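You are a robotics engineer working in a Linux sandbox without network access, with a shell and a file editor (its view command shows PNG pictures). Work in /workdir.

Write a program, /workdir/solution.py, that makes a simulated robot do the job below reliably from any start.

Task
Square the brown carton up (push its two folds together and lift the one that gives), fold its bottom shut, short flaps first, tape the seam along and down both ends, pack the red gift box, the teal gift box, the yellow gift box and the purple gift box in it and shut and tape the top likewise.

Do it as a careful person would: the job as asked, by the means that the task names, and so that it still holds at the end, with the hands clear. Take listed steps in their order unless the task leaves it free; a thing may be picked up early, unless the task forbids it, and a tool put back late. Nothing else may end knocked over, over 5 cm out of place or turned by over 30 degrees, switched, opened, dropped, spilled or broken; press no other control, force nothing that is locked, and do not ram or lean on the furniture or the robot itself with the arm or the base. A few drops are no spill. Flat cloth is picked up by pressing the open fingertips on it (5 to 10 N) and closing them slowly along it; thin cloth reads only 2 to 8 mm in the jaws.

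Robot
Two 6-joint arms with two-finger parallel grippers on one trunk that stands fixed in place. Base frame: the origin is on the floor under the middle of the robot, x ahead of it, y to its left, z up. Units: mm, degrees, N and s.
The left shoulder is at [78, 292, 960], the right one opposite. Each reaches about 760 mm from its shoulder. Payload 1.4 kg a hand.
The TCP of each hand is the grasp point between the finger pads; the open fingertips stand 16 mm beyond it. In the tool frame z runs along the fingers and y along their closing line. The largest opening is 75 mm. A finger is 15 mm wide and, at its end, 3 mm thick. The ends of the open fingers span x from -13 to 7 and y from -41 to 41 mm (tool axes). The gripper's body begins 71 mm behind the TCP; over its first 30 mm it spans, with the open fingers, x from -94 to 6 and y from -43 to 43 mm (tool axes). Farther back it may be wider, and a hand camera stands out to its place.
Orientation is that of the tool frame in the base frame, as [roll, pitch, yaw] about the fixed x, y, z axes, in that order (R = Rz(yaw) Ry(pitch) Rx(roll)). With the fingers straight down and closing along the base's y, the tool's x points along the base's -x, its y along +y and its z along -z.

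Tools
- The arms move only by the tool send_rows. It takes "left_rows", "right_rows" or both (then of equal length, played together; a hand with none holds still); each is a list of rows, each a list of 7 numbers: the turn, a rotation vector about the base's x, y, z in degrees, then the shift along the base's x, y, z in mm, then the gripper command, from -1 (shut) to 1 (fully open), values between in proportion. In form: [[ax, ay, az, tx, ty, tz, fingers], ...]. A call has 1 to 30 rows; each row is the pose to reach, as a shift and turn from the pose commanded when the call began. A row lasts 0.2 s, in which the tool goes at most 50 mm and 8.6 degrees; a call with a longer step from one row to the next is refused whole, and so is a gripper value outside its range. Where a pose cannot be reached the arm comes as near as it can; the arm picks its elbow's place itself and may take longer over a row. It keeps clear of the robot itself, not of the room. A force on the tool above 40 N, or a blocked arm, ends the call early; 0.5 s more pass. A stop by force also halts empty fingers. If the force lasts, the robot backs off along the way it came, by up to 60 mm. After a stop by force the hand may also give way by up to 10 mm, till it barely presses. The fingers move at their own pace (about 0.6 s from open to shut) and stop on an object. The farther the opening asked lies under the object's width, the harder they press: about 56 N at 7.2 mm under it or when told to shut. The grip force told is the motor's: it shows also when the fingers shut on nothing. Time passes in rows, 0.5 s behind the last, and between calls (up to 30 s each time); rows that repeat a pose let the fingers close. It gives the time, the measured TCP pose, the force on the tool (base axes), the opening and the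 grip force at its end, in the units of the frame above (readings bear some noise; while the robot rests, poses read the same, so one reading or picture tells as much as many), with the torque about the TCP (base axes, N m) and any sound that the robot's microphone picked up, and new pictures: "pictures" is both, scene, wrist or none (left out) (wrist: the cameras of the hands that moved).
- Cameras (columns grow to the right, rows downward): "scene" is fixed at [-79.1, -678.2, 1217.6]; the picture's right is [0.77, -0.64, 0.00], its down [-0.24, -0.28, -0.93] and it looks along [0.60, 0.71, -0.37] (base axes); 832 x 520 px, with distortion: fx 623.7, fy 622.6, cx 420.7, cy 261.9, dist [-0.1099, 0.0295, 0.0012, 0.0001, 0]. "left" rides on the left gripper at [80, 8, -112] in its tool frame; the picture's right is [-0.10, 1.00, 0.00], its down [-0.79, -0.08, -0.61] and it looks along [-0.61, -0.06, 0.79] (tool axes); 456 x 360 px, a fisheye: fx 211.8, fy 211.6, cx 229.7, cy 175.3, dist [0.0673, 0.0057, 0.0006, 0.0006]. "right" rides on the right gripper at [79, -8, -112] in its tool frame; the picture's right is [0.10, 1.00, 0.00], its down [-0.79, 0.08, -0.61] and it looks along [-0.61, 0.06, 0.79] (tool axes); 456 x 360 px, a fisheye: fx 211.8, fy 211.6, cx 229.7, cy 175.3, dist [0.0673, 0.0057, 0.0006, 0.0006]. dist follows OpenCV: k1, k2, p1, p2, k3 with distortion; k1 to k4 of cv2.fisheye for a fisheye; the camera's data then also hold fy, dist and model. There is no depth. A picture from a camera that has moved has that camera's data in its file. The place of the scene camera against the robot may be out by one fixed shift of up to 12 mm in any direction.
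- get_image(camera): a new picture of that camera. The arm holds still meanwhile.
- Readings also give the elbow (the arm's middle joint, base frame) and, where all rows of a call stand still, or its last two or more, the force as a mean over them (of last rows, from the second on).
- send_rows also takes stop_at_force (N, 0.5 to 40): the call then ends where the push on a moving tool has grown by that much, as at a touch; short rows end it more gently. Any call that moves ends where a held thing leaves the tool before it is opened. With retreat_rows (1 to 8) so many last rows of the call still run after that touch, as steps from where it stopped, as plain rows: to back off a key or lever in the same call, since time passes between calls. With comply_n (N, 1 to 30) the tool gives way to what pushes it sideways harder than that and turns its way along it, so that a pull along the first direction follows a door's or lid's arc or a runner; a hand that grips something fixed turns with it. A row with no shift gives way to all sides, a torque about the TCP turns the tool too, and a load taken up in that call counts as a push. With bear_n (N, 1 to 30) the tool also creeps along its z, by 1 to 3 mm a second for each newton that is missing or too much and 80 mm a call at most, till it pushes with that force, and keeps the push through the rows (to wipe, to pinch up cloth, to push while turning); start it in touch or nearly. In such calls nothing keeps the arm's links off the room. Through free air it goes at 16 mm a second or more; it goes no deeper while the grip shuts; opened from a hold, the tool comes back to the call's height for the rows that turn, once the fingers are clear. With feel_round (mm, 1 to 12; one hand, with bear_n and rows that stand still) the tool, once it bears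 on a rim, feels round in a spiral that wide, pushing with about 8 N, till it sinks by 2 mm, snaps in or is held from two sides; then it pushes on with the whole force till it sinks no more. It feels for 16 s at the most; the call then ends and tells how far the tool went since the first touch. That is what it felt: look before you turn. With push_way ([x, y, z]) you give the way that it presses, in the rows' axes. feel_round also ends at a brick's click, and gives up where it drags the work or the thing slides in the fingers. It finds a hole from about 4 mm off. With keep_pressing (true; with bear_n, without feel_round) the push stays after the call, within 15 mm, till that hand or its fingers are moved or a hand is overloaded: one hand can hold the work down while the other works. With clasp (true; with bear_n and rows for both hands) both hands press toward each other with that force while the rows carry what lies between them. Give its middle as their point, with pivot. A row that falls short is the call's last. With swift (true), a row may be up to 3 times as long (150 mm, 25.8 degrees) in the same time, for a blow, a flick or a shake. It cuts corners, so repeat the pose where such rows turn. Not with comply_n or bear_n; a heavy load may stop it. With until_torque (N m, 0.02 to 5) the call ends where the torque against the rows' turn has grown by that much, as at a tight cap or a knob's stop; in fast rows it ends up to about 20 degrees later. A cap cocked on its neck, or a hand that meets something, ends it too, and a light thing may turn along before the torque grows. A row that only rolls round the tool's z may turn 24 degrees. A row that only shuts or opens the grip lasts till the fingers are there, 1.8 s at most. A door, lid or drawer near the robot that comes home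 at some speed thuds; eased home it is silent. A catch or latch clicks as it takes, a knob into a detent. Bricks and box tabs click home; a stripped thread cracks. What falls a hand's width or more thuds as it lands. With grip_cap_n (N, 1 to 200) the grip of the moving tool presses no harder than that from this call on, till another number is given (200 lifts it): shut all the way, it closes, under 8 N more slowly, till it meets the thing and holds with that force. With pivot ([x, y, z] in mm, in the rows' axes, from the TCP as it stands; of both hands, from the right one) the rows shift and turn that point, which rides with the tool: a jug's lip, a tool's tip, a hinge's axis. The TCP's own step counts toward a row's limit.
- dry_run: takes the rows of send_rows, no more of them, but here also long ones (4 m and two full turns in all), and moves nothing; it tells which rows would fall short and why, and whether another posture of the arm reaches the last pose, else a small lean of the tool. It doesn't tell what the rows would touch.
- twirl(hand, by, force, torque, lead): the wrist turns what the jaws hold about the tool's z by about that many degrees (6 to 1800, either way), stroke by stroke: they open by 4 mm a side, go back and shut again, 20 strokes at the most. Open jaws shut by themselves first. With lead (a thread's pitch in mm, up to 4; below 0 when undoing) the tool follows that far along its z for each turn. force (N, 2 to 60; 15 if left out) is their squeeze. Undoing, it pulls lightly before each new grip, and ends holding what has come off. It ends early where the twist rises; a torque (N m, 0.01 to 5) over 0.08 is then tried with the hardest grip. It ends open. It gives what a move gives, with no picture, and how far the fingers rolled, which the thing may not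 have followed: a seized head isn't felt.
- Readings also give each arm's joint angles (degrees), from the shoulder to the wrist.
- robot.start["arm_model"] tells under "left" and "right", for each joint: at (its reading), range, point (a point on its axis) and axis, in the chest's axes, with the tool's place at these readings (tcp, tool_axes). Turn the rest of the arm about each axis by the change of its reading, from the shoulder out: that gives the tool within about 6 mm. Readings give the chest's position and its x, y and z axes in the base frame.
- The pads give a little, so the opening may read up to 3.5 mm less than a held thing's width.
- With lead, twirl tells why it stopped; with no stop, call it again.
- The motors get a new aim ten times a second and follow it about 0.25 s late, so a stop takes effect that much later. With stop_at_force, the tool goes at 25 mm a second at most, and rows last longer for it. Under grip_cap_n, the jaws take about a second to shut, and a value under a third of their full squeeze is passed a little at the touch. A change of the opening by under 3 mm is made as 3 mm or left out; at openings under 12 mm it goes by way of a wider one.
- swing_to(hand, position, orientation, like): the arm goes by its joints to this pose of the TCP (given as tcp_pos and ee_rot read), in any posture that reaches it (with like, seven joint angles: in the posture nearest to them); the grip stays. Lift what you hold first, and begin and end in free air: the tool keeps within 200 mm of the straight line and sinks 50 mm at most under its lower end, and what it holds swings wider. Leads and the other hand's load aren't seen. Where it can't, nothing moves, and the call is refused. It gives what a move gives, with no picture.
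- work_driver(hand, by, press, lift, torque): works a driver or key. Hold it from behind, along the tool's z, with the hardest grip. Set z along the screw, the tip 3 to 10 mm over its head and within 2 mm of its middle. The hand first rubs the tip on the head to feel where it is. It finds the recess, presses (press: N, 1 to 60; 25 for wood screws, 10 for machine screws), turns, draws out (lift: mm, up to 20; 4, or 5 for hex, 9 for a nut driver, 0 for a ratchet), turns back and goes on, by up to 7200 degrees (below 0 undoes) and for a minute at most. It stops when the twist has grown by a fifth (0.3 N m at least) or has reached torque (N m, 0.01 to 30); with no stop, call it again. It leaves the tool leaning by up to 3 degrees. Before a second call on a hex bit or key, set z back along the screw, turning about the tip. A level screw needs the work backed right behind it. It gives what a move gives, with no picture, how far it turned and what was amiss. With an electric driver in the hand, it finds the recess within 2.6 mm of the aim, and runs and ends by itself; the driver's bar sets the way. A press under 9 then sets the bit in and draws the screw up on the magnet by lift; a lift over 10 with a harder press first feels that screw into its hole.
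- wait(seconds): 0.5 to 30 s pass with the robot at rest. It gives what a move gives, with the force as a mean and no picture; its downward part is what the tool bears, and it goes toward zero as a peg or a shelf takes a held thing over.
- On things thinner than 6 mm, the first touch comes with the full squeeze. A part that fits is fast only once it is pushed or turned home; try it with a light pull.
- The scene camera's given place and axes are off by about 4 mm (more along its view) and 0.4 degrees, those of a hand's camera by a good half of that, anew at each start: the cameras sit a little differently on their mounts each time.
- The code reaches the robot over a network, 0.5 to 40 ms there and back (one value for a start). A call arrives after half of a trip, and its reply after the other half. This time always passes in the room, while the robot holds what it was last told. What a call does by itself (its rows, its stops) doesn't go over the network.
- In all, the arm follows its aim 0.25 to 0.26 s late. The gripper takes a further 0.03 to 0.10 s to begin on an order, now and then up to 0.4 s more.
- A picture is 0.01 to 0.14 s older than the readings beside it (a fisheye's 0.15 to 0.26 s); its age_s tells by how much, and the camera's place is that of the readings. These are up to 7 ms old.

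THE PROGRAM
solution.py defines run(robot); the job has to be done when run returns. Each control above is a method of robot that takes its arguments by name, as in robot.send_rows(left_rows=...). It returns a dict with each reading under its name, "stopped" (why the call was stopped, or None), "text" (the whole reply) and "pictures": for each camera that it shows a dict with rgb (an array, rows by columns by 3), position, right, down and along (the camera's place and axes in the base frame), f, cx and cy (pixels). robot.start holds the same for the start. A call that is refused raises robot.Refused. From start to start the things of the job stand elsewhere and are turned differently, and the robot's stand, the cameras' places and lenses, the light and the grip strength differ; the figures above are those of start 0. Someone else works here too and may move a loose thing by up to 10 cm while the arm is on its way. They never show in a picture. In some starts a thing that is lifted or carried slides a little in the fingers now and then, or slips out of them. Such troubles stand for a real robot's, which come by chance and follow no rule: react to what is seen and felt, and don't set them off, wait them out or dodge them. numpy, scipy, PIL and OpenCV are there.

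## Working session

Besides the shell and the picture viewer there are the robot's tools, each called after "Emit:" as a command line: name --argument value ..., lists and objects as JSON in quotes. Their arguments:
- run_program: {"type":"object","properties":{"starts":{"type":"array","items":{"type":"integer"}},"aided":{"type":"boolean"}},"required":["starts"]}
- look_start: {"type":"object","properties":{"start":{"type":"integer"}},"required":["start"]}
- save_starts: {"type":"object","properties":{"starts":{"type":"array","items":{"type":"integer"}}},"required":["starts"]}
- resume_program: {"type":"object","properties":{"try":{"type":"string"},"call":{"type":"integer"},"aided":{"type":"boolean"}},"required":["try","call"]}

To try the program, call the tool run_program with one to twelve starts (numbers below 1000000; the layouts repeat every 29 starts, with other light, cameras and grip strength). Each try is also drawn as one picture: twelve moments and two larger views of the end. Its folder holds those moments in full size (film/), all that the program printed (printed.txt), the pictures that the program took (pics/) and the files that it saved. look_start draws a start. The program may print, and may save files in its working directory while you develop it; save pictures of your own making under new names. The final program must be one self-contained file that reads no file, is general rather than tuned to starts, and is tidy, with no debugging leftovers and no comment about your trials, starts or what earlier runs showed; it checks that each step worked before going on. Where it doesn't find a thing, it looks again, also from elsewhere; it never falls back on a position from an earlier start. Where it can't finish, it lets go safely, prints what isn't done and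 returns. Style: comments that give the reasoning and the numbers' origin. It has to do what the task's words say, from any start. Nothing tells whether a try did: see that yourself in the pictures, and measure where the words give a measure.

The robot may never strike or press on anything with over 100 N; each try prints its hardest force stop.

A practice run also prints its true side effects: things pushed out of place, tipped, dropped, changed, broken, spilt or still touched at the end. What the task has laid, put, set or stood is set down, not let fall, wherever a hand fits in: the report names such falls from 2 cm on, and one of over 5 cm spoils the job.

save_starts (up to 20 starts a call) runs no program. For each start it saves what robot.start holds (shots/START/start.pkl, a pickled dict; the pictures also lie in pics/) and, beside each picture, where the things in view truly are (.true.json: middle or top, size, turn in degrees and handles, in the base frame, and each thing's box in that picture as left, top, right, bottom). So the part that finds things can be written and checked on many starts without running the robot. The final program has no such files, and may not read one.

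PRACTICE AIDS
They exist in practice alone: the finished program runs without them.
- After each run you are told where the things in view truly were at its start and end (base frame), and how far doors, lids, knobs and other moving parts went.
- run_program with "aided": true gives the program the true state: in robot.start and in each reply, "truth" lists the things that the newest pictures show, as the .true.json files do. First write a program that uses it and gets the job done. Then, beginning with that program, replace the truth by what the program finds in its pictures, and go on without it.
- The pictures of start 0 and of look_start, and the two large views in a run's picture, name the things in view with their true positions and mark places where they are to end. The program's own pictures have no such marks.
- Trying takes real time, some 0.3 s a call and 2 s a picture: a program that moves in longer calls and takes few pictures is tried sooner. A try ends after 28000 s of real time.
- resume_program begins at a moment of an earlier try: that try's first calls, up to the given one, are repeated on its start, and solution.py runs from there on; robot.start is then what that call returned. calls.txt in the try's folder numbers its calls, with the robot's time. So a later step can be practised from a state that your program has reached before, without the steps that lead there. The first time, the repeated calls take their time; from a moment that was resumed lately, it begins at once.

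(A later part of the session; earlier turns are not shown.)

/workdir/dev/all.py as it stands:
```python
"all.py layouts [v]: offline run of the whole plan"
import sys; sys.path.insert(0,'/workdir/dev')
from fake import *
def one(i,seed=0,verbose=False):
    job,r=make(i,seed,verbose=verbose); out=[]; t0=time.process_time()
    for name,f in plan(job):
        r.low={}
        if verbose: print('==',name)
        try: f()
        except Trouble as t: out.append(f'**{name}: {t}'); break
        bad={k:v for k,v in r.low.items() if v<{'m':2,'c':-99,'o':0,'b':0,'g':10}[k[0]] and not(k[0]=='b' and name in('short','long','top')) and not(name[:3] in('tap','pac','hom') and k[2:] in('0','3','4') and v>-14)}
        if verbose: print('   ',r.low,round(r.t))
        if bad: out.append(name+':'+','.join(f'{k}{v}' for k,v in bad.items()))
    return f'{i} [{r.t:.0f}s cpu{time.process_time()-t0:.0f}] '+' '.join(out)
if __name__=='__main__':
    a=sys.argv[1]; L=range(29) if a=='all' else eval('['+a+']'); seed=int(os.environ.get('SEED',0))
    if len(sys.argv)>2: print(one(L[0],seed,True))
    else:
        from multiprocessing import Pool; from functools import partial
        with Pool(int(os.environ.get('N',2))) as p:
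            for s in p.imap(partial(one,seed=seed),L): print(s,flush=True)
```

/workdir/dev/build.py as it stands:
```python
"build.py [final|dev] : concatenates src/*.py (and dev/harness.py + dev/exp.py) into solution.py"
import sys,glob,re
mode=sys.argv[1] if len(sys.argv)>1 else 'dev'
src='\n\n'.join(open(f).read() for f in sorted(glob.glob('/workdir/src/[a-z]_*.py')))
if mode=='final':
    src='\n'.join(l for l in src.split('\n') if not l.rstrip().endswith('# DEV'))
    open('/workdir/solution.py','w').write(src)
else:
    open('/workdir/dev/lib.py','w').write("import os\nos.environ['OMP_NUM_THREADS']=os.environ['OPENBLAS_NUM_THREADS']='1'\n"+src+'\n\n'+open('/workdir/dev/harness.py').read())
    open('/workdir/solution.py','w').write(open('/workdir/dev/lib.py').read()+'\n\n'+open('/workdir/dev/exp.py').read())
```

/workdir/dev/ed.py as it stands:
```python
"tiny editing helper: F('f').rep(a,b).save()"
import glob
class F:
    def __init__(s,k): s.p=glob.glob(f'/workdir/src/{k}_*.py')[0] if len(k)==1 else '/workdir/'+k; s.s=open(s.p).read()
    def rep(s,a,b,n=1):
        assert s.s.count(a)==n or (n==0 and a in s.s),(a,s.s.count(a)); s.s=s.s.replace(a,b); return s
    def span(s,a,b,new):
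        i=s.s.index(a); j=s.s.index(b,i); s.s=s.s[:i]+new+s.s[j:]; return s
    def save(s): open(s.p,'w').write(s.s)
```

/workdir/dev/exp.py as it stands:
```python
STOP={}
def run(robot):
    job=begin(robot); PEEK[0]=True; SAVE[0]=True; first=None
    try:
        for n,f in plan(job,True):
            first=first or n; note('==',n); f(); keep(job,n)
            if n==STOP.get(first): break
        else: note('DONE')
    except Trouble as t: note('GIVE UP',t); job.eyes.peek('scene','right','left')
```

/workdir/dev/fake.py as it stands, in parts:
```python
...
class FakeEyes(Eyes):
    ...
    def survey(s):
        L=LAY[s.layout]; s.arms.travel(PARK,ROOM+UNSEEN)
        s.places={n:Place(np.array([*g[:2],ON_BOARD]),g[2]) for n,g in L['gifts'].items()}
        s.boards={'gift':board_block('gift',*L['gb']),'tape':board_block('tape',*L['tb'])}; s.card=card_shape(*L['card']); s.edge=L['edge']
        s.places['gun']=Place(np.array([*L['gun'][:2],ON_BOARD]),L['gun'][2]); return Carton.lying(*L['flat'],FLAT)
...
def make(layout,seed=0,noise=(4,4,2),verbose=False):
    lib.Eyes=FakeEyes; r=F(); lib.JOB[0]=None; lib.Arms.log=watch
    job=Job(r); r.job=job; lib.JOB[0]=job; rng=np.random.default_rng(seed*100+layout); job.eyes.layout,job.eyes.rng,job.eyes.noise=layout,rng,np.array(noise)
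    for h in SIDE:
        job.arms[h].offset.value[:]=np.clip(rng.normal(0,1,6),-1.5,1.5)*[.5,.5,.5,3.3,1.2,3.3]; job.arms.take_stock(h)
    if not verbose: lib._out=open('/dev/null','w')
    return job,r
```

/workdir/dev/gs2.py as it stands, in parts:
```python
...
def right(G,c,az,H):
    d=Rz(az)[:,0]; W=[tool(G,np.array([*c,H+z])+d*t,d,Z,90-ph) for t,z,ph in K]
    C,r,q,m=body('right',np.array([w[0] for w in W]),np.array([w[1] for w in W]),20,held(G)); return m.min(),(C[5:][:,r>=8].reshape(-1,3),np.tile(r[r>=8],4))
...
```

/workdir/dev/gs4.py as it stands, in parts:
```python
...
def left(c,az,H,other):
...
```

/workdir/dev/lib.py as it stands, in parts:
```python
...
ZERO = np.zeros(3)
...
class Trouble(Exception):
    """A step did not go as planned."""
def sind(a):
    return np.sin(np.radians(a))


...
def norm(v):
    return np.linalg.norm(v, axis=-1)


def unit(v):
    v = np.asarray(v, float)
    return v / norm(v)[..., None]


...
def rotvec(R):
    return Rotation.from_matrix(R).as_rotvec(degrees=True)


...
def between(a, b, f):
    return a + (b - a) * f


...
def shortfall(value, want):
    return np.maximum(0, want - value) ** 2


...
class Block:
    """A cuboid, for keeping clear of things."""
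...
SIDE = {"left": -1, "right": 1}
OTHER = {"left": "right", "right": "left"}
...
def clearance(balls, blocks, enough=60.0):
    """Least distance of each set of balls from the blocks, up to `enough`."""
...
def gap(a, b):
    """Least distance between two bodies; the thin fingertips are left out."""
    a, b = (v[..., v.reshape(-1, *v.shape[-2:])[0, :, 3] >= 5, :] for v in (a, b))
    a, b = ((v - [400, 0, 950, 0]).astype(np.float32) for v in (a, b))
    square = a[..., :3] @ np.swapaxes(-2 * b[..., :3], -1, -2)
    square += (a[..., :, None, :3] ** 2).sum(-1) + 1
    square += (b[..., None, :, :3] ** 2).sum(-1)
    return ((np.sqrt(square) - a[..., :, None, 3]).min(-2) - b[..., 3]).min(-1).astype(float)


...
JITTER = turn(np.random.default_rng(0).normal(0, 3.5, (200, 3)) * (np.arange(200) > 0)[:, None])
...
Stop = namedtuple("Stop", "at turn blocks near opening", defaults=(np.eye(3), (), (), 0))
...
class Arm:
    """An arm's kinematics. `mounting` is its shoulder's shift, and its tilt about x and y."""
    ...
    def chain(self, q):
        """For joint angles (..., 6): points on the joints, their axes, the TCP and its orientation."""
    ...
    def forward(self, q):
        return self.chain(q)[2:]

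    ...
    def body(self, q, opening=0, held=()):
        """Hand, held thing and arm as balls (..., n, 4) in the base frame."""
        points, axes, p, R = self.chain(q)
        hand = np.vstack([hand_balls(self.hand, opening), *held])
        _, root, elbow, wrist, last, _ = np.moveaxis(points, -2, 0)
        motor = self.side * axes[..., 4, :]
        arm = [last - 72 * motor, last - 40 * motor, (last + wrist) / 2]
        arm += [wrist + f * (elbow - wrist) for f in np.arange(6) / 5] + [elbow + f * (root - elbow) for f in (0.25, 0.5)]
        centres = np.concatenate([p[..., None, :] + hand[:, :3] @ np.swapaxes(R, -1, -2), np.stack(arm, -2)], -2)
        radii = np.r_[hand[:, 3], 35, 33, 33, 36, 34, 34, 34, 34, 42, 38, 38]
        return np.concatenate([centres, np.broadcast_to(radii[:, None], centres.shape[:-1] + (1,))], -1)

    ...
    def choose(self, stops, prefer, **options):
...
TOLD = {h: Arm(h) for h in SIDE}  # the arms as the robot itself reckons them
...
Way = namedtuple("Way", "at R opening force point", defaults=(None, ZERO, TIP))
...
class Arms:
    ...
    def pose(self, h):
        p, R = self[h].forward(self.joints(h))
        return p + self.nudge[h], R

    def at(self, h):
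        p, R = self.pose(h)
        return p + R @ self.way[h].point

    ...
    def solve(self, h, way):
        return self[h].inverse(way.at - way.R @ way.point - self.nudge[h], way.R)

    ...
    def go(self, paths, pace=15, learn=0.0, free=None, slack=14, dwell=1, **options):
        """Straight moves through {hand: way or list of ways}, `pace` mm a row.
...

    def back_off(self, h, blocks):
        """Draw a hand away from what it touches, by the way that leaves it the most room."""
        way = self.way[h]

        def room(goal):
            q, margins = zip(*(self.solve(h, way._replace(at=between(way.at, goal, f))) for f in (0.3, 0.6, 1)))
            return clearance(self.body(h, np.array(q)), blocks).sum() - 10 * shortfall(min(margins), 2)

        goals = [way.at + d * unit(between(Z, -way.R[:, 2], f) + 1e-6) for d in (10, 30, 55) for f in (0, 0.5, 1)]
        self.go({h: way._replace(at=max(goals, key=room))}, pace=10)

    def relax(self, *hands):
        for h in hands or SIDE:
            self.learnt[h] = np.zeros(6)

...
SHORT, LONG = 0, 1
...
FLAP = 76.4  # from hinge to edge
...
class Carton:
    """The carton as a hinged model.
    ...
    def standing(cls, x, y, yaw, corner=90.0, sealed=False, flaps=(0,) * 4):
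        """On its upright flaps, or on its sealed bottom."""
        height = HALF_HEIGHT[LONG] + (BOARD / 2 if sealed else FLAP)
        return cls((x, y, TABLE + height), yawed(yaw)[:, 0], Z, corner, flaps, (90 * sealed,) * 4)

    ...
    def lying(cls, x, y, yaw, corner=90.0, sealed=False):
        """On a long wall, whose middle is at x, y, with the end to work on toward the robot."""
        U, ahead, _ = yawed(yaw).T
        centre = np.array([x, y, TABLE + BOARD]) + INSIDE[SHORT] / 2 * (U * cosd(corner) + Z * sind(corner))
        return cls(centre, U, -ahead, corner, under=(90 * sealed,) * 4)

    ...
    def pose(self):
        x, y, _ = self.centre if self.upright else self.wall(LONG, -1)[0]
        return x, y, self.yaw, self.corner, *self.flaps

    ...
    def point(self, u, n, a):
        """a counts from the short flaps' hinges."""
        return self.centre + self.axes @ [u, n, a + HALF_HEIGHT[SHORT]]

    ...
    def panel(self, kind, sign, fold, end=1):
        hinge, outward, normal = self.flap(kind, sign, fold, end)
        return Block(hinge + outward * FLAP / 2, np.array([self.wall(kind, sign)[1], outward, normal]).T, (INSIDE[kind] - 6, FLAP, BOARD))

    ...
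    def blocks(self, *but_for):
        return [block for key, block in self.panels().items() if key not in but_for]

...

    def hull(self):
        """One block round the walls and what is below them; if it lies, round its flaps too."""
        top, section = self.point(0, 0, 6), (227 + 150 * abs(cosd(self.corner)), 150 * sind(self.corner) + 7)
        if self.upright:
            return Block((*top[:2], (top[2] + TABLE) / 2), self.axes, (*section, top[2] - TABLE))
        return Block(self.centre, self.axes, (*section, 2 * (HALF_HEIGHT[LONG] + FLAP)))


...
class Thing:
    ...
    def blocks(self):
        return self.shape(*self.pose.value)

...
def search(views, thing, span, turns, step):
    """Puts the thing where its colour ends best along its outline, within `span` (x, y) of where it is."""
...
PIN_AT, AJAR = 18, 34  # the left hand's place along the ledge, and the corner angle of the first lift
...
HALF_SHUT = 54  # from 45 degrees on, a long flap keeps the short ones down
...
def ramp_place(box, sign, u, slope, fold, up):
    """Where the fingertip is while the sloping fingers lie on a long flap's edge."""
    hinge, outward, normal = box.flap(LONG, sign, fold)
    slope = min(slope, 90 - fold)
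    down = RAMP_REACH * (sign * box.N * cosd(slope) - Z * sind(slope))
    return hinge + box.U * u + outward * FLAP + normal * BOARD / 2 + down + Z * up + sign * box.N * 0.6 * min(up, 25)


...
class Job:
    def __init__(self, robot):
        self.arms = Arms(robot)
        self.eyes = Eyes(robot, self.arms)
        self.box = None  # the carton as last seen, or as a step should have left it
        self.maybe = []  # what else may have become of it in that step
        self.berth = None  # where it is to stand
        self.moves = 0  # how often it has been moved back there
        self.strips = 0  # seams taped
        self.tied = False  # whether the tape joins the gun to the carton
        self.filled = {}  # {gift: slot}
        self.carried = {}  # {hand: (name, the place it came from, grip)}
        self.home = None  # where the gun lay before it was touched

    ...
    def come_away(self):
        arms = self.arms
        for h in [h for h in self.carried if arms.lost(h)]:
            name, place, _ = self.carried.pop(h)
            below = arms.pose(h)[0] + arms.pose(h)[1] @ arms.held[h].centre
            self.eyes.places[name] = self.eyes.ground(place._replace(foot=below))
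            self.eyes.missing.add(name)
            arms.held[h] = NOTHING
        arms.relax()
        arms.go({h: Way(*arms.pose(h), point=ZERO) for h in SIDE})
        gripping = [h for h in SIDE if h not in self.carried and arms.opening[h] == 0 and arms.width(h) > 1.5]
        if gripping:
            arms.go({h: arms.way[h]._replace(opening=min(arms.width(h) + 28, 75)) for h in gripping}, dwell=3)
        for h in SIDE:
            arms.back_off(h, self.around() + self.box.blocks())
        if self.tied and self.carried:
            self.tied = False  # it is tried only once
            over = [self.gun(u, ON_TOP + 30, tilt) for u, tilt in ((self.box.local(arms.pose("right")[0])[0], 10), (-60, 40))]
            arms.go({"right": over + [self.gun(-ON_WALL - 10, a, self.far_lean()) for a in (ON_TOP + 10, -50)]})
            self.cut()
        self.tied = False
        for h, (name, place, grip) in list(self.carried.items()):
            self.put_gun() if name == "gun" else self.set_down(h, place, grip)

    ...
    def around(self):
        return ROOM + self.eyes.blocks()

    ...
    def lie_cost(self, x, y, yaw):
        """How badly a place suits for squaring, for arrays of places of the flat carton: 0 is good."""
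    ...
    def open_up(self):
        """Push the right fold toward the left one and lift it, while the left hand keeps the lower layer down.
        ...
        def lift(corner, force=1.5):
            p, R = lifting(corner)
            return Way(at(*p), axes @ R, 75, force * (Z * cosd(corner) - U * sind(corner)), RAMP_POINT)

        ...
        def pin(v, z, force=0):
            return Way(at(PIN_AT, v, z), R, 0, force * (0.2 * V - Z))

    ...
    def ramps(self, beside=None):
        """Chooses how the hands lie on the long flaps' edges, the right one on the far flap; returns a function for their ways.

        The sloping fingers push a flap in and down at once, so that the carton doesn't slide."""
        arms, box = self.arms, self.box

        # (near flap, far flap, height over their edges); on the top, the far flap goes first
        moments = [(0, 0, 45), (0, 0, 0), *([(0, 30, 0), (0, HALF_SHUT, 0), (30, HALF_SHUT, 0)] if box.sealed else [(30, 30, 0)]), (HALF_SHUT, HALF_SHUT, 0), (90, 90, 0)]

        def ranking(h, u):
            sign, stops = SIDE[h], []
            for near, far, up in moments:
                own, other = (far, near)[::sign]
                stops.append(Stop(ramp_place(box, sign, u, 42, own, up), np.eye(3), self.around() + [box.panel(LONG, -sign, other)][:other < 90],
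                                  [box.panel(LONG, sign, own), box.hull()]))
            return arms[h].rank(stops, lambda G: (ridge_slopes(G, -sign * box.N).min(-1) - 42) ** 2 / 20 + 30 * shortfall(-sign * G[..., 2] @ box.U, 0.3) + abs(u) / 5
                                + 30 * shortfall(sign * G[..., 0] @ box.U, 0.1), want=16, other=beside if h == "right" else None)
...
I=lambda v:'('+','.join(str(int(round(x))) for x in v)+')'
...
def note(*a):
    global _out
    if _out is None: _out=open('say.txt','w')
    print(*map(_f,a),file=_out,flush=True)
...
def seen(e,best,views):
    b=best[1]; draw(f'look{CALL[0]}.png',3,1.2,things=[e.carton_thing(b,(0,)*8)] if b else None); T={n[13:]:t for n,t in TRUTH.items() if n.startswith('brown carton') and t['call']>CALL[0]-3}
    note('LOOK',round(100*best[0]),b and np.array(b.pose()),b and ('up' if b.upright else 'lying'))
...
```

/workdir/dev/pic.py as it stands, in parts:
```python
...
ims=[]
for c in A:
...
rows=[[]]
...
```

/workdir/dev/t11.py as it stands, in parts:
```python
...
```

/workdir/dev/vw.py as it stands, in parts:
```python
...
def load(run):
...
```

Emit:
run_program --starts '[0]' --aided true

```text
start 0: the program ran to its end; ended at 284 s after 437 calls; force stops 0; side effects: none; picture: runs/084_start0/film.png
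truly, at the start (base frame, mm): red gift box middle [521.0, 204.0, 786.0], turned 103.0 degrees; brown carton inside top [415.0, -45.0, 818.0], turned -75.0 degrees; teal gift box middle [503.0, 303.0, 786.0], turned 96.0 degrees; yellow gift box middle [422.0, 186.0, 786.0], turned 98.0 degrees; purple gift box middle [404.0, 284.0, 786.0], turned 105.0 degrees; brown carton left bottom flap middle [366.0, -21.0, 748.0], turned to 0.0 degrees (shut 90.0, open 0.0); brown carton front bottom flap middle [372.0, -56.0, 742.0], turned to 0.0 degrees (shut 90.0, open 0.0); brown carton left wall middle [448.0, 1.0, 748.0], turned to 2.0 degrees (shut 90.0, open 0.0); gift board middle [463.0, 244.0, 744.0], turned 100.0 degrees; brown carton back bottom flap middle [411.0, -201.0, 751.0], turned to 0.0 degrees (shut 90.0, open 0.0); brown carton left top flap middle [530.0, 23.0, 748.0], turned to 0.0 degrees (shut 90.0, open 0.0); brown carton right bottom flap middle [424.0, -234.0, 744.0], turned to -0.0 degrees (shut 90.0, open 0.0); brown carton front top flap middle [543.0, -10.0, 742.0], turned to 0.0 degrees (shut 90.0, open 0.0); brown carton back wall middle [497.0, -178.0, 751.0], turned to 178.0 degrees (shut 90.0, open 0.0); brown carton right wall middle [506.0, -212.0, 744.0], turned to 2.0 degrees (shut 90.0, open 0.0); brown carton back top flap middle [583.0, -154.0, 751.0], turned to 0.0 degrees (shut 90.0, open 0.0)
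truly, at the end (base frame, mm): red gift box middle [521.0, 204.0, 786.0], turned 103.0 degrees; brown carton inside top [415.0, -45.0, 818.0], turned -75.0 degrees; teal gift box middle [503.0, 303.0, 786.0], turned 96.0 degrees; yellow gift box middle [422.0, 186.0, 786.0], turned 98.0 degrees; purple gift box middle [404.0, 284.0, 786.0], turned 105.0 degrees; brown carton back wall middle [497.0, -178.0, 751.0], turned to 178.0 degrees (shut 90.0, open 0.0); brown carton left wall middle [448.0, 1.0, 748.0], turned to 2.0 degrees (shut 90.0, open 0.0); brown carton front top flap middle [543.0, -10.0, 742.0], turned to 0.0 degrees (shut 90.0, open 0.0); brown carton front bottom flap middle [372.0, -56.0, 742.0], turned to 0.0 degrees (shut 90.0, open 0.0); brown carton back top flap middle [583.0, -154.0, 751.0], turned to 0.0 degrees (shut 90.0, open 0.0); brown carton back bottom flap middle [411.0, -201.0, 751.0], turned to 0.0 degrees (shut 90.0, open 0.0); brown carton left top flap middle [530.0, 23.0, 748.0], turned to 0.0 degrees (shut 90.0, open 0.0); brown carton left bottom flap middle [366.0, -21.0, 748.0], turned to 0.0 degrees (shut 90.0, open 0.0); brown carton right wall middle [506.0, -212.0, 744.0], turned to 2.0 degrees (shut 90.0, open 0.0); brown carton right top flap middle [588.0, -189.0, 744.0], turned to -0.0 degrees (shut 90.0, open 0.0); brown carton right bottom flap middle [424.0, -234.0, 744.0], turned to -0.0 degrees (shut 90.0, open 0.0)
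truly, parts that move: brown carton left bottom flap turns from 90 (shut) to 0 (open) degrees: 0 at the start, 0 to 0 on the way, 0 at the end; brown carton front bottom flap turns from 90 (shut) to 0 (open) degrees: 0 at the start, 0 to 0 on the way, 0 at the end; brown carton left wall turns from 90 (shut) to 0 (open) degrees: 2 at the start, 2 to 2 on the way, 2 at the end; brown carton back bottom flap turns from 90 (shut) to 0 (open) degrees: 0 at the start, 0 to 0 on the way, 0 at the end; brown carton left top flap turns from 90 (shut) to 0 (open) degrees: 0 at the start, 0 to 0 on the way, 0 at the end; brown carton right bottom flap turns from 90 (shut) to 0 (open) degrees: -0 at the start, -0 to -0 on the way, -0 at the end; brown carton front top flap turns from 90 (shut) to 0 (open) degrees: 0 at the start, 0 to 0 on the way, 0 at the end; brown carton back wall turns from 90 (shut) to 0 (open) degrees: 178 at the start, 178 to 178 on the way, 178 at the end
```

```bash
cd /workdir/dev; cat > t16.py <<'E'
from fake import *
import re
D=sum((pickle.load(open(f'/workdir/runs/{r}_start0/self.pkl','rb')) for r in('083','084')),[])
HIT=[];FREE=[]
for qr,rr,qs,t in D:
    m=re.search(r'row (\d+): the arm would meet the other arm; short by ([\d.]+) mm',t)
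    if m and int(m[1])>8: k=int(m[1]); HIT.append((qs[k-1],qr)); FREE.append((qs[k-2],qr))
    elif 'every row' in t: FREE+= [(qs[-1],qr),(qs[-4],qr)]
HIT,FREE=np.array(HIT),np.array(FREE)
def body(h,q,P):
    A=TOLD[h]; points,axes,p,R=A.chain(q); _,root,elbow,wrist,last,_=np.moveaxis(points,-2,0); pitch=axes[...,1,:]
    hand=A.body(q)[:,:-9]
    along=unit(wrist-elbow); up=np.cross(along,pitch)
    w,rw,e,re_,rm,rf,k0,k1,rk=P
    knee=elbow+k0*up+k1*along
    c=[(last+wrist)/2,wrist+w*pitch,wrist-w*pitch,elbow+e*pitch,elbow-e*pitch,knee]+[wrist+f*(knee-wrist) for f in(.2,.4,.6,.8)]+[elbow+f*(root-elbow) for f in(.25,.5)]
    r=[rm,rw,rw,re_,re_,rk]+[rf]*4+[38,38]
    return np.concatenate([hand,np.concatenate([np.stack(c,1),np.broadcast_to(np.array(r)[:,None],(len(q),len(r),1))],-1)],1)
def gaps(S,P):
    a,b=body('left',S[:,0],P),body('right',S[:,1],P); a,b=a.astype(np.float32),b.astype(np.float32)
    f=lambda a,b:(norm(a[:,:,None,:3]-b[:,None,:,:3])-a[:,:,None,3]-b[:,None,:,3]).min((1,2))
    return np.minimum(f(a[:,-12:],b),f(a,b[:,-12:]))
if __name__=='__main__':
    old=lambda S:np.array([gap(TOLD['left'].body(a),TOLD['right'].body(b)) for a,b in S])
    rest=lambda S:np.array([gap(TOLD['left'].body(a)[:-9],TOLD['right'].body(b)[:-9]) for a,b in S])
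    H=HIT[rest(HIT)>14]; Fr=FREE[rest(FREE)>5]; print(len(H),len(Fr),'old',np.percentile(old(H),[50,75,90,97,100]),np.percentile(old(Fr),[0,10,25,50]))
    P0=np.array([12,38,12,42,38,34,45,60,40.])
    r=least_squares(lambda P:np.r_[2.5*np.maximum(gaps(H,P),0),np.minimum(gaps(Fr,P),0),(P-P0)/10],P0,loss='soft_l1',f_scale=6,diff_step=.02,max_nfev=15); print(r.x)
    print('new',np.percentile(gaps(H,r.x),[50,75,90,97,100]),np.percentile(gaps(Fr,r.x),[0,10,25,50]))
E
time python3 t16.py
```

```text
310 421 old [ 9.7 16.3 26.3 33.5 53.3] [-11.   -1.6   5.   10.2]
[ 2.1 49.9  4.5 59.8 45.7 38.3 44.3 22.7 81.7]
new [-3.9 -0.2  2.   6.  15.1] [-17.5  -5.4  -2.9   0.5]
real	0m8.646s
user	0m7.855s
sys	0m0.631s
```

```bash
cd /workdir/dev; cp -r ../src src_v4; python3 - <<'E'
from ed import F
F('a').rep("""        arm = [last - 72 * motor, last - 40 * motor, (last + wrist) / 2]
        arm += [wrist + f * (elbow - wrist) for f in np.arange(6) / 5] + [elbow + f * (root - elbow) for f in (0.25, 0.5)]
""","""        housing = elbow + 0.09 * (wrist - elbow) + 0.175 * np.cross(wrist - elbow, axes[..., 1, :])  # the forearm sets out from beside the elbow
        arm = [last - 72 * motor, last - 40 * motor, (last + wrist) / 2]
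        arm += [between(wrist, housing, f) for f in np.arange(6) / 5] + [between(elbow, root, f) for f in (0, 0.25, 0.5)]
""").rep("""        radii = np.r_[hand[:, 3], 35, 33, 33, 36, 34, 34, 34, 34, 42, 38, 38]
""","""        radii = np.r_[hand[:, 3], 35, 33, 46, 52, 39, 39, 39, 39, 80, 62, 38, 38]  # the room that dry_run asks for between the arms
""").rep("""    a, b = (v[..., v.reshape(-1, *v.shape[-2:])""","""    if a.ndim > b.ndim and a.size > 40000:  # in parts, to save memory
        return np.concatenate([gap(part, b) for part in np.array_split(a, 2)])
    a, b = (v[..., v.reshape(-1, *v.shape[-2:])""").save()
F('f').rep("""        moments = [(0, 0, 45), (0, 0, 0), *([(0, 30, 0), (0, HALF_SHUT, 0), (30, HALF_SHUT, 0)] if box.sealed else [(30, 30, 0)]), (HALF_SHUT, HALF_SHUT, 0), (90, 90, 0)]
""","""        folds = (0, 10, 20, 30, 42, HALF_SHUT)
        moments = [(0, f, 0) for f in folds[:-1]] + [(f, HALF_SHUT, 0) for f in folds] if box.sealed else [(f, f, 0) for f in folds]
        moments += [(72, 72, 0), (90, 90, 0), (0, 0, 45)]
""").save()
F('b').span("    def back_off(self, h, blocks):","    def relax(",'''    def back_off(self, h, blocks, most):
        """Draw a hand away from what it touches, by the way that leaves it the most room."""
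        way, other = self.way[h], self.body(OTHER[h])

        def room(goal):
            q, margins = zip(*(self.solve(h, way._replace(at=between(way.at, goal, f))) for f in (0.3, 0.6, 1)))
            balls = self.body(h, np.array(q))
            return clearance(balls, blocks).sum() - shortfall(gap(balls, other), 30).sum() / 5 - 10 * shortfall(min(margins), 2)

        directions = [unit(between(Z, aside, f) + 1e-6) for aside in (-way.R[:, 2], -SIDE[h] * Y) for f in (0, 0.5, 1)]
        self.go({h: way._replace(at=max((way.at + d * most * f for f in (0.2, 0.6, 1) for d in directions), key=room))}, pace=10)

    def rise(self, blocks):
        """Lift both hands together till they are clear of the blocks: straight up, or by the shoulder where the arm can't do that."""
        paths = {h: [self.way[h]] for h in SIDE}
        for _ in range(8):
            joints = {h: self.solve(h, path[-1])[0] for h, path in paths.items()}
            if min(clearance(self.body(h, q), blocks) for h, q in joints.items()) > 15:
                break
            for h, path in paths.items():
                way = path[-1]._replace(at=path[-1].at + 22 * Z)
                p, R = self[h].forward(joints[h] - [0, 3, 0, 0, 0, 0])
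                path.append(way if self.solve(h, way)[1] > 4 else Way(p + self.nudge[h], R, point=ZERO))
        self.go(paths, pace=12)

''').save()
F('f').rep("""            arms.back_off(h, self.around() + self.box.blocks())
""","""            arms.back_off(h, self.around() + self.box.blocks(), 20 if self.box.upright else 55)
""").rep("""        self.tied = False
        for h, (name, place, grip) in list""","""        self.tied = False
        arms.rise([box.hull(FLAP + 8) for box in (self.box, *self.maybe)])  # the flaps may stand anyhow
        for h, (name, place, grip) in list""").save()
F('c').rep("""    def hull(self):
        \"\"\"One block round the walls and what is below them; if it lies, round its flaps too.\"\"\"
        top, section = self.point(0, 0, 6),""","""    def hull(self, over=6):
        \"\"\"One block from the table up to this height over the hinges; if it lies, round all of it.\"\"\"
        top, section = self.point(0, 0, over),""").save()
E
cd ..; python3 dev/build.py; rm -rf dev/snap/*; time python3 dev/all.py 0,4,12,17,18,22; sed -n '/== top/,$p' runs/082_start134/say.txt | grep -v "^short\|locate\|^check\|^travel" | sed 's/ [prty](-\?[0-9]*,-\?[0-9]*,-[0-9]*)-\?[0-9]\+\/[0-9]*//g; s/ o0//g; s/ [BFLR]BF=[89][0-9]//g' | grep -B2 -A6 -m2 "CUT\|TROUBLE" | cut -c1-140
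```

```text
0 [40s cpu3] **open2: the left hand finds no room to work
4 [184s cpu10] **long: the two hands find no room to work together
12 [871s cpu39] long:gap8
17 [864s cpu37] 
18 [886s cpu36] 
22 [202s cpu12] **long: the two hands find no room to work together
      (482,-154,792)y-52 BTF=38 FTF=59 LTF=89 RTF=90 RW=87 t90
658 1119s l(-17,-44,43) e(6,-9,7) F(0,4,-8) L88/15 r(22,44,46) e(-1,8,10) F(1,-3,-5) stopped in row 7 (left hand): the arm was blocked; the 
CUT stopped in row 7 (left hand): the arm was blocked; the commanded pose is now the measured one None
659 1119s l(-29,-54,51) e(2,-4,3) F(0,1,0) r(26,34,59) e(0,0,0) F(0,0,0)  
660 1120s r(25,38,62) e(-1,3,2) F(0,0,0)  
TROUBLE a move was cut short: stopped in row 7 (left hand): the arm was blocked; the commanded pose is now the measured one
      (483,-154,792)y-52 BTF=46 FTF=42 LTF=88 RTF=90 RW=87 t90
664 1121s l(-28,-55,53) e(1,-1,2) F(0,0,0) r(26,40,64) e(1,2,2) F(0,0,0)  
665 1123s l(-29,-57,100) e(0,-3,-6) F(-2,0,2)  
666 1125s r(24,37,112) e(-1,0,-5) F(0,-1,1)  
667 1130s l(-449,52,148) e(-4,3,-3) F(0,0,2) o75 r(-174,-157,149) e(2,2,-2) F(0,0,1) o75  thud, thud, thud, thud
search brown [ 490.8 -144.8  -55.3] 2.4
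real	1m19.157s
user	2m13.419s
sys	0m3.927s
```

```bash
cd /workdir/dev; cat > t17.py <<'E'
from fake import *
from multiprocessing import Pool
class Got(Exception): pass
def grab(**k): raise Got(k)
def a(p):
    job,r=make(8); job.box=job.eyes.survey(); x,y,yaw,sealed=p; job.box=Carton.standing(x,y,yaw,90,sealed,(90,90,0,0))
    for h in SIDE: job.arms[h].offset.value[:]=0
    job.eyes.boards={}; job.eyes.places={}; lib.choose_both=grab
    try: job.ramps()
    except Got as g: L,R=g.args[0]['left'],g.args[0]['right']
    best=(1e9,); seen=[]
    for j in range(len(R.cost)):
        if R.cost[j]>best[0] or len(seen)>25: break
        if any(R.variant[j]==R.variant[k] and norm(rotvec(R.R[j]@R.R[k].T))<14 for k in seen): continue
        seen.append(j); n=int((L.cost<80).sum()); g=gap(L.balls[:n],R.balls[j]); t=L.cost[:n]+R.cost[j]+shortfall(g.min(1),28)/8; i=t.argmin()
        best=min(best,(t[i],i,j,g[i].min(),g[i].argmin()))
    t,i,j,g,m=best; B=job.box.axes
    return f'{p} c{t:.0f} i{i} j{j} gap{g:.0f}@{m} rooms {L.room[i]:.0f} {R.room[j]:.0f} u {L.variant[i]:.0f} {R.variant[j]:.0f} Lz{I(10*L.R[i][:,2]@B)} x{I(10*L.R[i][:,0]@B)} Rz{I(10*R.R[j][:,2]@B)} x{I(10*R.R[j][:,0]@B)}'
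if __name__=='__main__':
  with Pool(2) as p:
    for x in p.imap(a,[(x,y,yaw,s) for s in (0,1) for x,y in ((430,-150),(455,-145),(490,-145),(460,-210)) for yaw in (-56,-50)]): print(x)
E
time python3 t17.py
```

```text
(430, -150, -56, 0) c12 i108 j30 gap35@3 rooms 14 8 u -26 10 Lz(8,1,-6) x(-1,-9,-3) Rz(-5,5,-7) x(7,-2,-7)
(430, -150, -50, 0) c12 i169 j5 gap28@8 rooms 11 13 u -26 10 Lz(8,2,-6) x(0,-10,-2) Rz(-3,6,-8) x(6,-5,-6)
(455, -145, -56, 0) c15 i204 j15 gap26@4 rooms 10 11 u -26 10 Lz(8,1,-6) x(0,-10,-2) Rz(-4,5,-7) x(9,1,-4)
(455, -145, -50, 0) c16 i149 j18 gap25@4 rooms 11 11 u -26 10 Lz(8,2,-6) x(0,-10,-2) Rz(-4,6,-7) x(8,-1,-5)
(490, -145, -56, 0) c24 i155 j56 gap24@4 rooms 10 5 u -26 10 Lz(8,1,-6) x(0,-10,-2) Rz(0,7,-7) x(2,-7,-6)
(490, -145, -50, 0) c24 i105 j85 gap25@8 rooms 11 4 u -26 10 Lz(8,2,-6) x(0,-10,-2) Rz(-3,7,-7) x(7,-3,-6)
(460, -210, -56, 0) c15 i33 j58 gap29@3 rooms 12 11 u -26 10 Lz(8,0,-6) x(-2,-10,-3) Rz(-1,6,-8) x(-2,-8,-6)
(460, -210, -50, 0) c16 i45 j28 gap26@6 rooms 10 13 u -26 10 Lz(9,-3,-4) x(-1,6,-8) Rz(-1,6,-8) x(2,-7,-6)
(430, -150, -56, 1) c10 i99 j3 gap34@6 rooms 11 13 u -10 10 Lz(7,1,-7) x(0,-10,-1) Rz(-6,4,-7) x(6,-3,-7)
(430, -150, -50, 1) c10 i72 j7 gap26@13 rooms 12 12 u -10 10 Lz(8,1,-6) x(0,-10,-2) Rz(-6,5,-7) x(6,-3,-7)
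(455, -145, -56, 1) c11 i134 j9 gap28@6 rooms 14 12 u -26 10 Lz(7,1,-7) x(-1,-10,-3) Rz(-5,5,-7) x(6,-3,-7)
(455, -145, -50, 1) c13 i37 j22 gap24@12 rooms 13 5 u -10 10 Lz(9,-2,-4) x(-3,4,-9) Rz(-6,5,-7) x(6,-3,-7)
(490, -145, -56, 1) c17 i248 j12 gap31@7 rooms 10 8 u -26 10 Lz(8,1,-6) x(0,-10,-2) Rz(-4,5,-7) x(7,-2,-6)
(490, -145, -50, 1) c19 i158 j53 gap32@6 rooms 12 6 u -26 26 Lz(8,1,-6) x(0,-10,-2) Rz(-4,6,-7) x(7,-3,-6)
(460, -210, -56, 1) c12 i65 j6 gap32@12 rooms 13 10 u -26 10 Lz(8,-4,-5) x(-2,6,-8) Rz(-5,5,-7) x(6,-3,-7)
(460, -210, -50, 1) c16 i86 j36 gap30@13 rooms 9 9 u -10 26 Lz(9,-3,-4) x(-2,4,-9) Rz(-5,5,-7) x(6,-4,-7)
real	0m59.335s
user	1m52.542s
sys	0m1.580s
```

```bash
cd /workdir/dev; python3 - <<'E'
from ed import F
F('a').span("    total = left.cost[:150, None]","    note('both'",'''    best, tried = (np.inf,), []
    for j, cost in enumerate(right.cost):
        count = np.searchsorted(left.cost, min(best[0] - cost, left.cost[0] + 60))
        if not count or len(tried) == 25:
            break
        if all(right.variant[j] != right.variant[k] or norm(rotvec(right.R[j] @ right.R[k].T)) > 11 for k in tried):
            tried.append(j)
            apart = gap(left.balls[:count], right.balls[j]).min(1)
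            total = left.cost[:count] + cost + shortfall(apart, want) / 8
            best = min(best, (total.min(), total.argmin(), j, apart[total.argmin()]))
    _, i, j, apart = best
''').save()
F('f').rep("""self.around() + [box.panel(LONG, -sign, other)][:other < 90],
                                  [box.panel(LONG, sign, own), box.hull()]))""","""self.around() + opposite, [box.panel(LONG, sign, own), box.hull()]))""").rep("""                stops.append(Stop(ramp_place(box, sign, u, 42""","""                opposite = [box.panel(LONG, -sign, max(other - late, 0)) for late in (0, 10) if other < 90]
                stops.append(Stop(ramp_place(box, sign, u, 42""").save()
E
cd ..; python3 dev/build.py; cd dev; cat > t18.py <<'E'
from t11 import *
from t15 import part
job,r=load(0,'open2'); old=Arm.rank
def rank(s,stops,prefer,**k):
    c=old(s,stops,prefer,**k); o=k['other']; x=c.balls[0].reshape(-1,4)
    d=norm(x[:,None,:3]-o[None,:,:3])-x[:,None,3]-o[None,:,3]; i,j=np.unravel_index(d.argmin(),d.shape); n=c.balls.shape[2]; print(c.cost[0],c.room[0],d.min(),i//n,i%n-n,j//n,j%n-n,job.box.pose()[:4]); return c
Arm.rank=rank
try: job.open_up()
except Trouble as t: print(t)
E
python3 t18.py; cat some2.py | head -30
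```

```text
28.536593587035185 -8.001842498779297 5.0676931991827345 0 -12 2 -13 (np.float64(451.9988379107438), np.float64(-32.86360446073121), np.float64(-77.27295623418478), np.float64(12.0))
23.168148873983696 -6.327873229980469 7.537749836472706 0 -12 2 -13 (np.float64(451.9988379107438), np.float64(-32.86360446073121), np.float64(-77.27295623418478), np.float64(12.0))
the left hand finds no room to work
"some2.py laststep layouts: offline plan up to a step"
from fake import *
def one(i):
    job,r=make(i,int(os.environ.get('SEED',0))); out=[]
    for name,f in plan(job):
        if name==sys.argv[1]: break
        r.low={}
        try: f()
        except Trouble as t: out.append(f'**{name}: {t}'); break
        bad={k:v for k,v in r.low.items() if v<{'m':2,'c':-99,'o':0,'b':0,'g':10}[k[0]]}
        if bad: out.append(name+':'+','.join(f'{k}{v}' for k,v in bad.items()))
    return f'{i} '+' '.join(out)
if __name__=='__main__':
    from multiprocessing import Pool
    with Pool(2) as p: print(' | '.join(p.map(one,eval('['+sys.argv[2]+']') if len(sys.argv)>2 else range(29),1)))
```

```bash
cd /workdir/dev; cat > t19.py <<'E'
from fake import *
from multiprocessing import Pool
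class Got(Exception): pass
def ch(s,stops,prefer,**o):
    rough=s.rank(stops,prefer,**o); fine=s.rank(stops,prefer,**dict(o,among=JITTER@rough.R[0])); raise Got(fine.cost[0],fine.room[0])
def a(p):
    job,r=make(8); job.box=job.eyes.survey(); job.box=Carton.lying(*p,12); job.shift_flat=lambda:False
    for h in SIDE: job.arms[h].offset.value[:]=0
    job.eyes.boards={}; job.eyes.places={}; Arm.choose=ch
    try: job.open_up()
    except Got as g: return f'{g.args[0]:3.0f}/{g.args[1]:3.0f}/{job.lie_cost(*np.array([p],float).T)[0]:<4.0f}'
with Pool(2) as P:
  for x in 460,510:
    for y in -30,-70,-110,-160: print(x,y,*P.map(a,[(x,y,yaw) for yaw in (-68,-76,-84,-92,-100,-108)]))
E
python3 t19.py
```

```text
460 -30   9/ -1/25    17/ -5/0     20/ -5/0     19/ -5/1     17/ -4/44    13/ -3/499 
460 -70  12/ -2/177   15/ -4/0     20/ -6/0     18/ -5/1     15/ -4/44     9/ -1/499 
460 -110  10/ -2/656   13/ -3/2     18/ -5/0     16/ -4/1     17/ -4/44     8/ -0/499 
460 -160  27/ -7/1597  15/ -3/170   17/ -4/0     16/ -4/1     14/ -3/44     7/  0/499 
510 -30   2/  6/981    1/  6/0      3/  5/0      2/  6/0      2/  6/0      0/  7/0   
510 -70   3/  5/1272   1/  5/47     3/  5/0      2/  6/0      2/  6/0      1/  5/0   
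510 -110   6/  2/1658   1/  5/391    2/  5/0      2/  6/0      2/  6/0      1/  7/0   
510 -160  15/ -3/2411   3/  4/1159   2/  6/23     2/  5/0      2/  5/0      1/  6/0   
```

```bash
cd /workdir/dev; grep -n "\.choose(" ../src/*.py | cut -c1-60; python3 - <<'E'
from ed import F
F('a').span("    def choose(self, stops, prefer, **options):","TOLD = ",'''    def choose(self, stops, prefer, **options):
        """The best orientation, sought more finely, and its room."""
        rough = self.rank(stops, prefer, **options)
        fine = self.rank(stops, prefer, **dict(options, among=JITTER @ rough.R[0]))
        note('choose', self.hand, fine.cost[0], fine.room[0], fine.R[0].T[[0, 2]].round(2).tolist())  # DEV
        return fine.R[0], fine.room[0]


''').save()
F('f').rep("""        widest = max([c for c in range(90, 121, 2) if clearance(swept(c), self.eyes.blocks()) > 12] + [90]) + 3 if ajar else AJAR
""","""        most = max([c for c in range(90, 121, 2) if clearance(swept(c), self.eyes.blocks()) > 12] + [90]) + 3
""").span("        sweep = Block(at(40, 0, 0)","        def pin(v, z, force=0):",'''        def unlike(G):
            slant = np.degrees(np.arctan2(G[..., 2] @ V, -G[..., 2, 2]))
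            return strict * ((slant - lean) ** 2 / 4 + 150 * (G[..., 1] @ U) ** 2) + 8 * (G[..., 2] @ U) ** 2

        for widest in range(most, 92, -8) if ajar else [AJAR]:  # as wide as the two hands leave each other room for
            sweep = Block(at(40, 0, 0), axes, (540, 254, 300 * sind(min(widest, 90)) + 7))
            passing = np.concatenate([arms.body("right", arms.solve("right", lift(c))[0], 75) for c in np.linspace(widest / 2, widest, 4)])
            stops = [Stop(at(PIN_AT, v, z), blocks=self.around(), near=[sweep]) for v, z in ((inmost, 0), (-148, 0), (-142, 50), out)]
            R, room = arms["left"].choose(stops, unlike, want=6, other=passing)
            if room > -2:
                break
        note('widest', widest)  # DEV
        if room < -7:
            raise Trouble("the left hand finds no room to hold the lower layer")

''').save()
E
cd ..; python3 dev/build.py; cd dev; sed -i 's/^def ch.*/def ch(s,**o): raise Got(room[0],room[1])/; /rough=s.rank/d; s/Arm.choose=ch/job.approach=lambda **o:ch(0)/' t19.py; sed -i 's/^def a(p):/room=[0,0]\ndef nt(*a):\n    if a[0]=="widest": room[0]=a[1]\n    if a[0]=="choose": room[1]=a[3]\nlib.note=nt\ndef a(p):/; s/for x in 460,510/for x in 450,470/; s/-30,-70,-110,-160/-40,-130/' t19.py; python3 t19.py
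```

```text
../src/f_steps.py:322:        R = arms["left"].choose([Stop(
450 -40 115/  1/17   107/  0/53    99/ -3/106   99/ -6/119   99/ -6/218   99/ -4/938 
450 -130  99/ -7/687   99/ -2/62    99/ -3/106   99/ -5/119   99/ -5/218   99/ -3/938 
470 -40 123/  0/121  115/  1/0    115/ -1/0    115/ -1/0    123/ -2/3    123/  0/291 
470 -130  99/ -3/1292 115/  2/60   115/  1/0     99/  1/0    123/  0/3    123/  0/291 
```

```bash
cd /workdir/dev; python3 - <<'E'
from ed import F
F('f').rep("[:, 0, 0], 336)  # nearer, the left hand meets the robot's plate","[:, 0, 0], 348)  # nearer, the left hand is cramped by the robot's plate").save()
E
cd ..; python3 dev/build.py; grep locate runs/082_start128/say.txt | head -12 | cut -c1-90; sed -n '/^def search/,/^def refine/p' src/d_vision.py | head -60;  python3 dev/pic.py 082 128 h250 2 3 4; ls runs/082_start128/*.pkl | wc -l
```

```text
  locate brown [ 395.  -201.6  -78.2] 86 109
  locate brown [ 395.3 -203.3  -78.2] 86 109
  locate red [380.    2.6   3.7 748.    0. ] 73 151
  locate teal [482.6   1.9  86.1 748.    0. ] 39 70
  locate teal [482.6   1.9  -3.5 748.    0. ] 39 70
  locate yellow [380.4 104.1  -1.7 748.    0. ] 51 96
  locate purple [482.8 102.6   4.8 748.    0. ] 33 69
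  locate purple [482.6 102.7   4.6 748.    0. ] 37 77
  locate red [ 528.6 -517.     7.2  748.     0. ] 54 132
  locate brown [ 397.1 -202.   -78.2] 87 110
def search(views, thing, span, turns, step):
    """Puts the thing where its colour ends best along its outline, within `span` (x, y) of where it is."""
    x, y, yaw, *rest = thing.pose.value
    shifts = np.array([(a, b, 0) for a in np.arange(-span[0], span[0] + 1, step) for b in np.arange(-span[1], span[1] + 1, step)], np.float32)
    scores = np.zeros((len(turns), len(shifts)))
    for score, by in zip(scores, turns):
        blocks = thing.shape(x, y, yaw + by, *rest)
        for view in views:
            points, normals = rim(view, blocks, 40)
            if len(points):
                score += view.contrast(thing.colour, *(shifts[:, None] + np.float32(points + side * step * normals) for side in (-0.8, 0.8)))
    i, j = np.unravel_index(scores.argmax(), scores.shape)
    thing.pose.value[:3] = thing.pose.mean[:3] = x + shifts[j, 0], y + shifts[j, 1], yaw + turns[i]
    note('search', thing.colour, thing.pose.value[:3], scores.max() / len(views))  # DEV


def align(view, things, doubt):
    """Finds, by random tries, the stray that makes a picture from an uncalibrated hand match the things."""
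    rng, best = np.random.default_rng(0), np.zeros(6)
    rims = [(t.colour, *rim(view, t.blocks(), 100)) for t in things]
    for depth, share in ((14, 1), (8, 0.4), (4, 0.2)):
        tries = best + rng.normal(0, doubt * share * np.repeat([3.5, 8], 3), (2000, 6))
        moved = lambda P: (P - view.tcp - tries[:, None, 3:]) @ turn(tries[:, :3]) + view.tcp
        score = sum(view.contrast(colour, moved(P - depth * n), moved(P + depth * n)) for colour, P, n in rims)
        best = tries[np.argmax(score - (tries ** 2 @ np.repeat([0.04, 0.01], 3)))]
    view.stray.value += best
    view.aim()


def refine(views, things, free, others=(), reaches=(10, 6, 3, 3)):
58
```

View /workdir/dev/z.png

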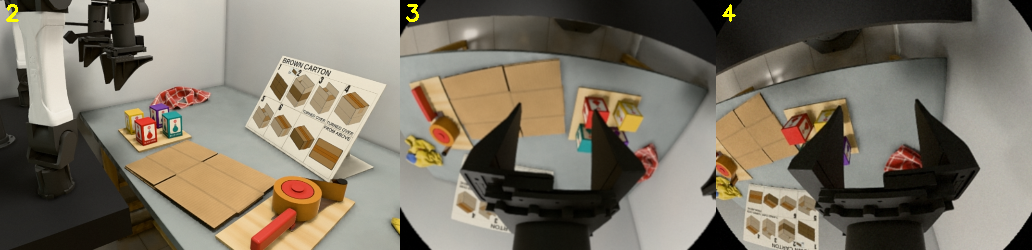

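```bash
cd /workdir; sed -n '/^class Thing/,/^def /p;/^def refine/,$p' src/d_vision.py; ls dev/*.py | tr '\n' ' '; grep -l "study(" dev/*.py
```

```text
class Thing:
    """Something to be fitted to pictures: shape(*pose) gives its blocks; a pose starts with x, y and yaw."""

    def __init__(self, shape, colour, pose, spread=(15, 15, 10)):
        self.shape, self.colour, self.pose = shape, colour, Guess(pose, spread)
        self.sought = self.seen = self.fit = 0  # points of the outline in view, those found, and their share

    def blocks(self):
        return self.shape(*self.pose.value)

    def found(self):
        return self.fit > 0.4 and self.seen > 12


def rim(view, blocks, count=60):
def refine(views, things, free, others=(), reaches=(10, 6, 3, 3)):
    """Fits the things' outlines to the pictures by changing the guesses in `free`, in robust Gauss-Newton steps."""
    ends = np.cumsum([0] + [len(g.value) for g in free])
    columns = {g: slice(a, b) for g, a, b in zip(free, ends, ends[1:])}
    spread = np.concatenate([[], *(g.spread for g in free)])

    def misses(e, P):
        return ((e.view.project(P) - e.found) * e.normal).sum(1)

    for reach in reaches:
        blocks = {t: t.blocks() for t in things}
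        moved = {t: [t.shape(*(t.pose.value + step)) for step in 0.1 * np.eye(len(t.pose.value))] for t in things if t.pose in columns}
        edges, miss, slopes = [], [np.zeros(0)], [np.zeros((0, ends[-1]))]
        for view in views:
            twists = {g: view.slopes(g) for g in (view.stray, *view.camera.guesses()) if g in columns}
            for t in things:
                e = find_edges(view, t, blocks[t], [*others, *(b for u in things if u is not t for b in blocks[u])], reach)
                if e is None:
                    continue
                P = placed(blocks[t], e.index, e.local)
                gradient = np.array([misses(e, P + a / 2) - misses(e, P - a / 2) for a in np.eye(3)]).T
                rows = np.zeros((len(P), ends[-1]))
                if t in moved:
                    rows[:, columns[t.pose]] = np.array([((placed(b, e.index, e.local) - P) * gradient).sum(1) for b in moved[t]]).T / 0.1
                for g, twist in twists.items():
                    rows[:, columns[g]] = -np.c_[np.cross(P - view.position, gradient), gradient] @ twist.T
                edges, miss, slopes = edges + [e], miss + [misses(e, P)], slopes + [rows * spread]
        miss, slopes, step = np.concatenate(miss), np.vstack(slopes), np.zeros(ends[-1])
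        drift = np.concatenate([[], *(g.value - g.mean for g in free)]) / np.maximum(spread, 1e-9)
        for scale in np.geomspace(reach / 2, max(reach / 8, 0.6), 8):
            # Neighbouring points err together, so each counts as if it were a pixel and a half off.
            weighted = slopes.T / (1 + ((miss + slopes @ step) / scale) ** 2) / 1.5 ** 2
            step = -np.linalg.solve(weighted @ slopes + np.eye(len(step)), weighted @ miss + drift)
        for g in free:
            g.value += (step * spread)[columns[g]]
        for view in views:
            view.aim()
    for t in things:
        mine, blocks = [e for e in edges if e.thing is t], t.blocks()
        t.seen = sum((np.abs(misses(e, placed(blocks, e.index, e.local))) < 1.5).sum() for e in mine)
        t.sought = sum(e.sought for e in mine)
        t.fit = t.seen / max(t.sought, 1)
    LAST[:] = views, things, edges, np.median(np.abs(miss + slopes @ step)) if len(miss) else 9  # DEV
dev/all.py dev/base.py dev/build.py dev/calfit.py dev/calfit2.py dev/col.py dev/crop.py dev/ed.py dev/em.py dev/em2.py dev/em3.py dev/em4.py dev/end.py dev/exp.py dev/exp_main.py dev/exp_self.py dev/fake.py dev/gs.py dev/gs2.py dev/gs3.py dev/gs4.py dev/gunkin.py dev/harness.py dev/job.py dev/kin.py dev/lay.py dev/layouts.py dev/lib.py dev/map.py dev/mont.py dev/ov.py dev/overlay.py dev/pic.py dev/pk.py dev/plan.py dev/prof.py dev/rig0.py dev/rig1.py dev/snap.py dev/some.py dev/some2.py dev/t1.py dev/t10.py dev/t11.py dev/t12.py dev/t13.py dev/t14.py dev/t15.py dev/t16.py dev/t17.py dev/t18.py dev/t19.py dev/t2.py dev/t3.py dev/t4.py dev/t5.py dev/t6.py dev/t7.py dev/t8.py dev/t9.py dev/top.py dev/truecam.py dev/vw.py dev/w.py dev/wide.py dev/lib.py
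```

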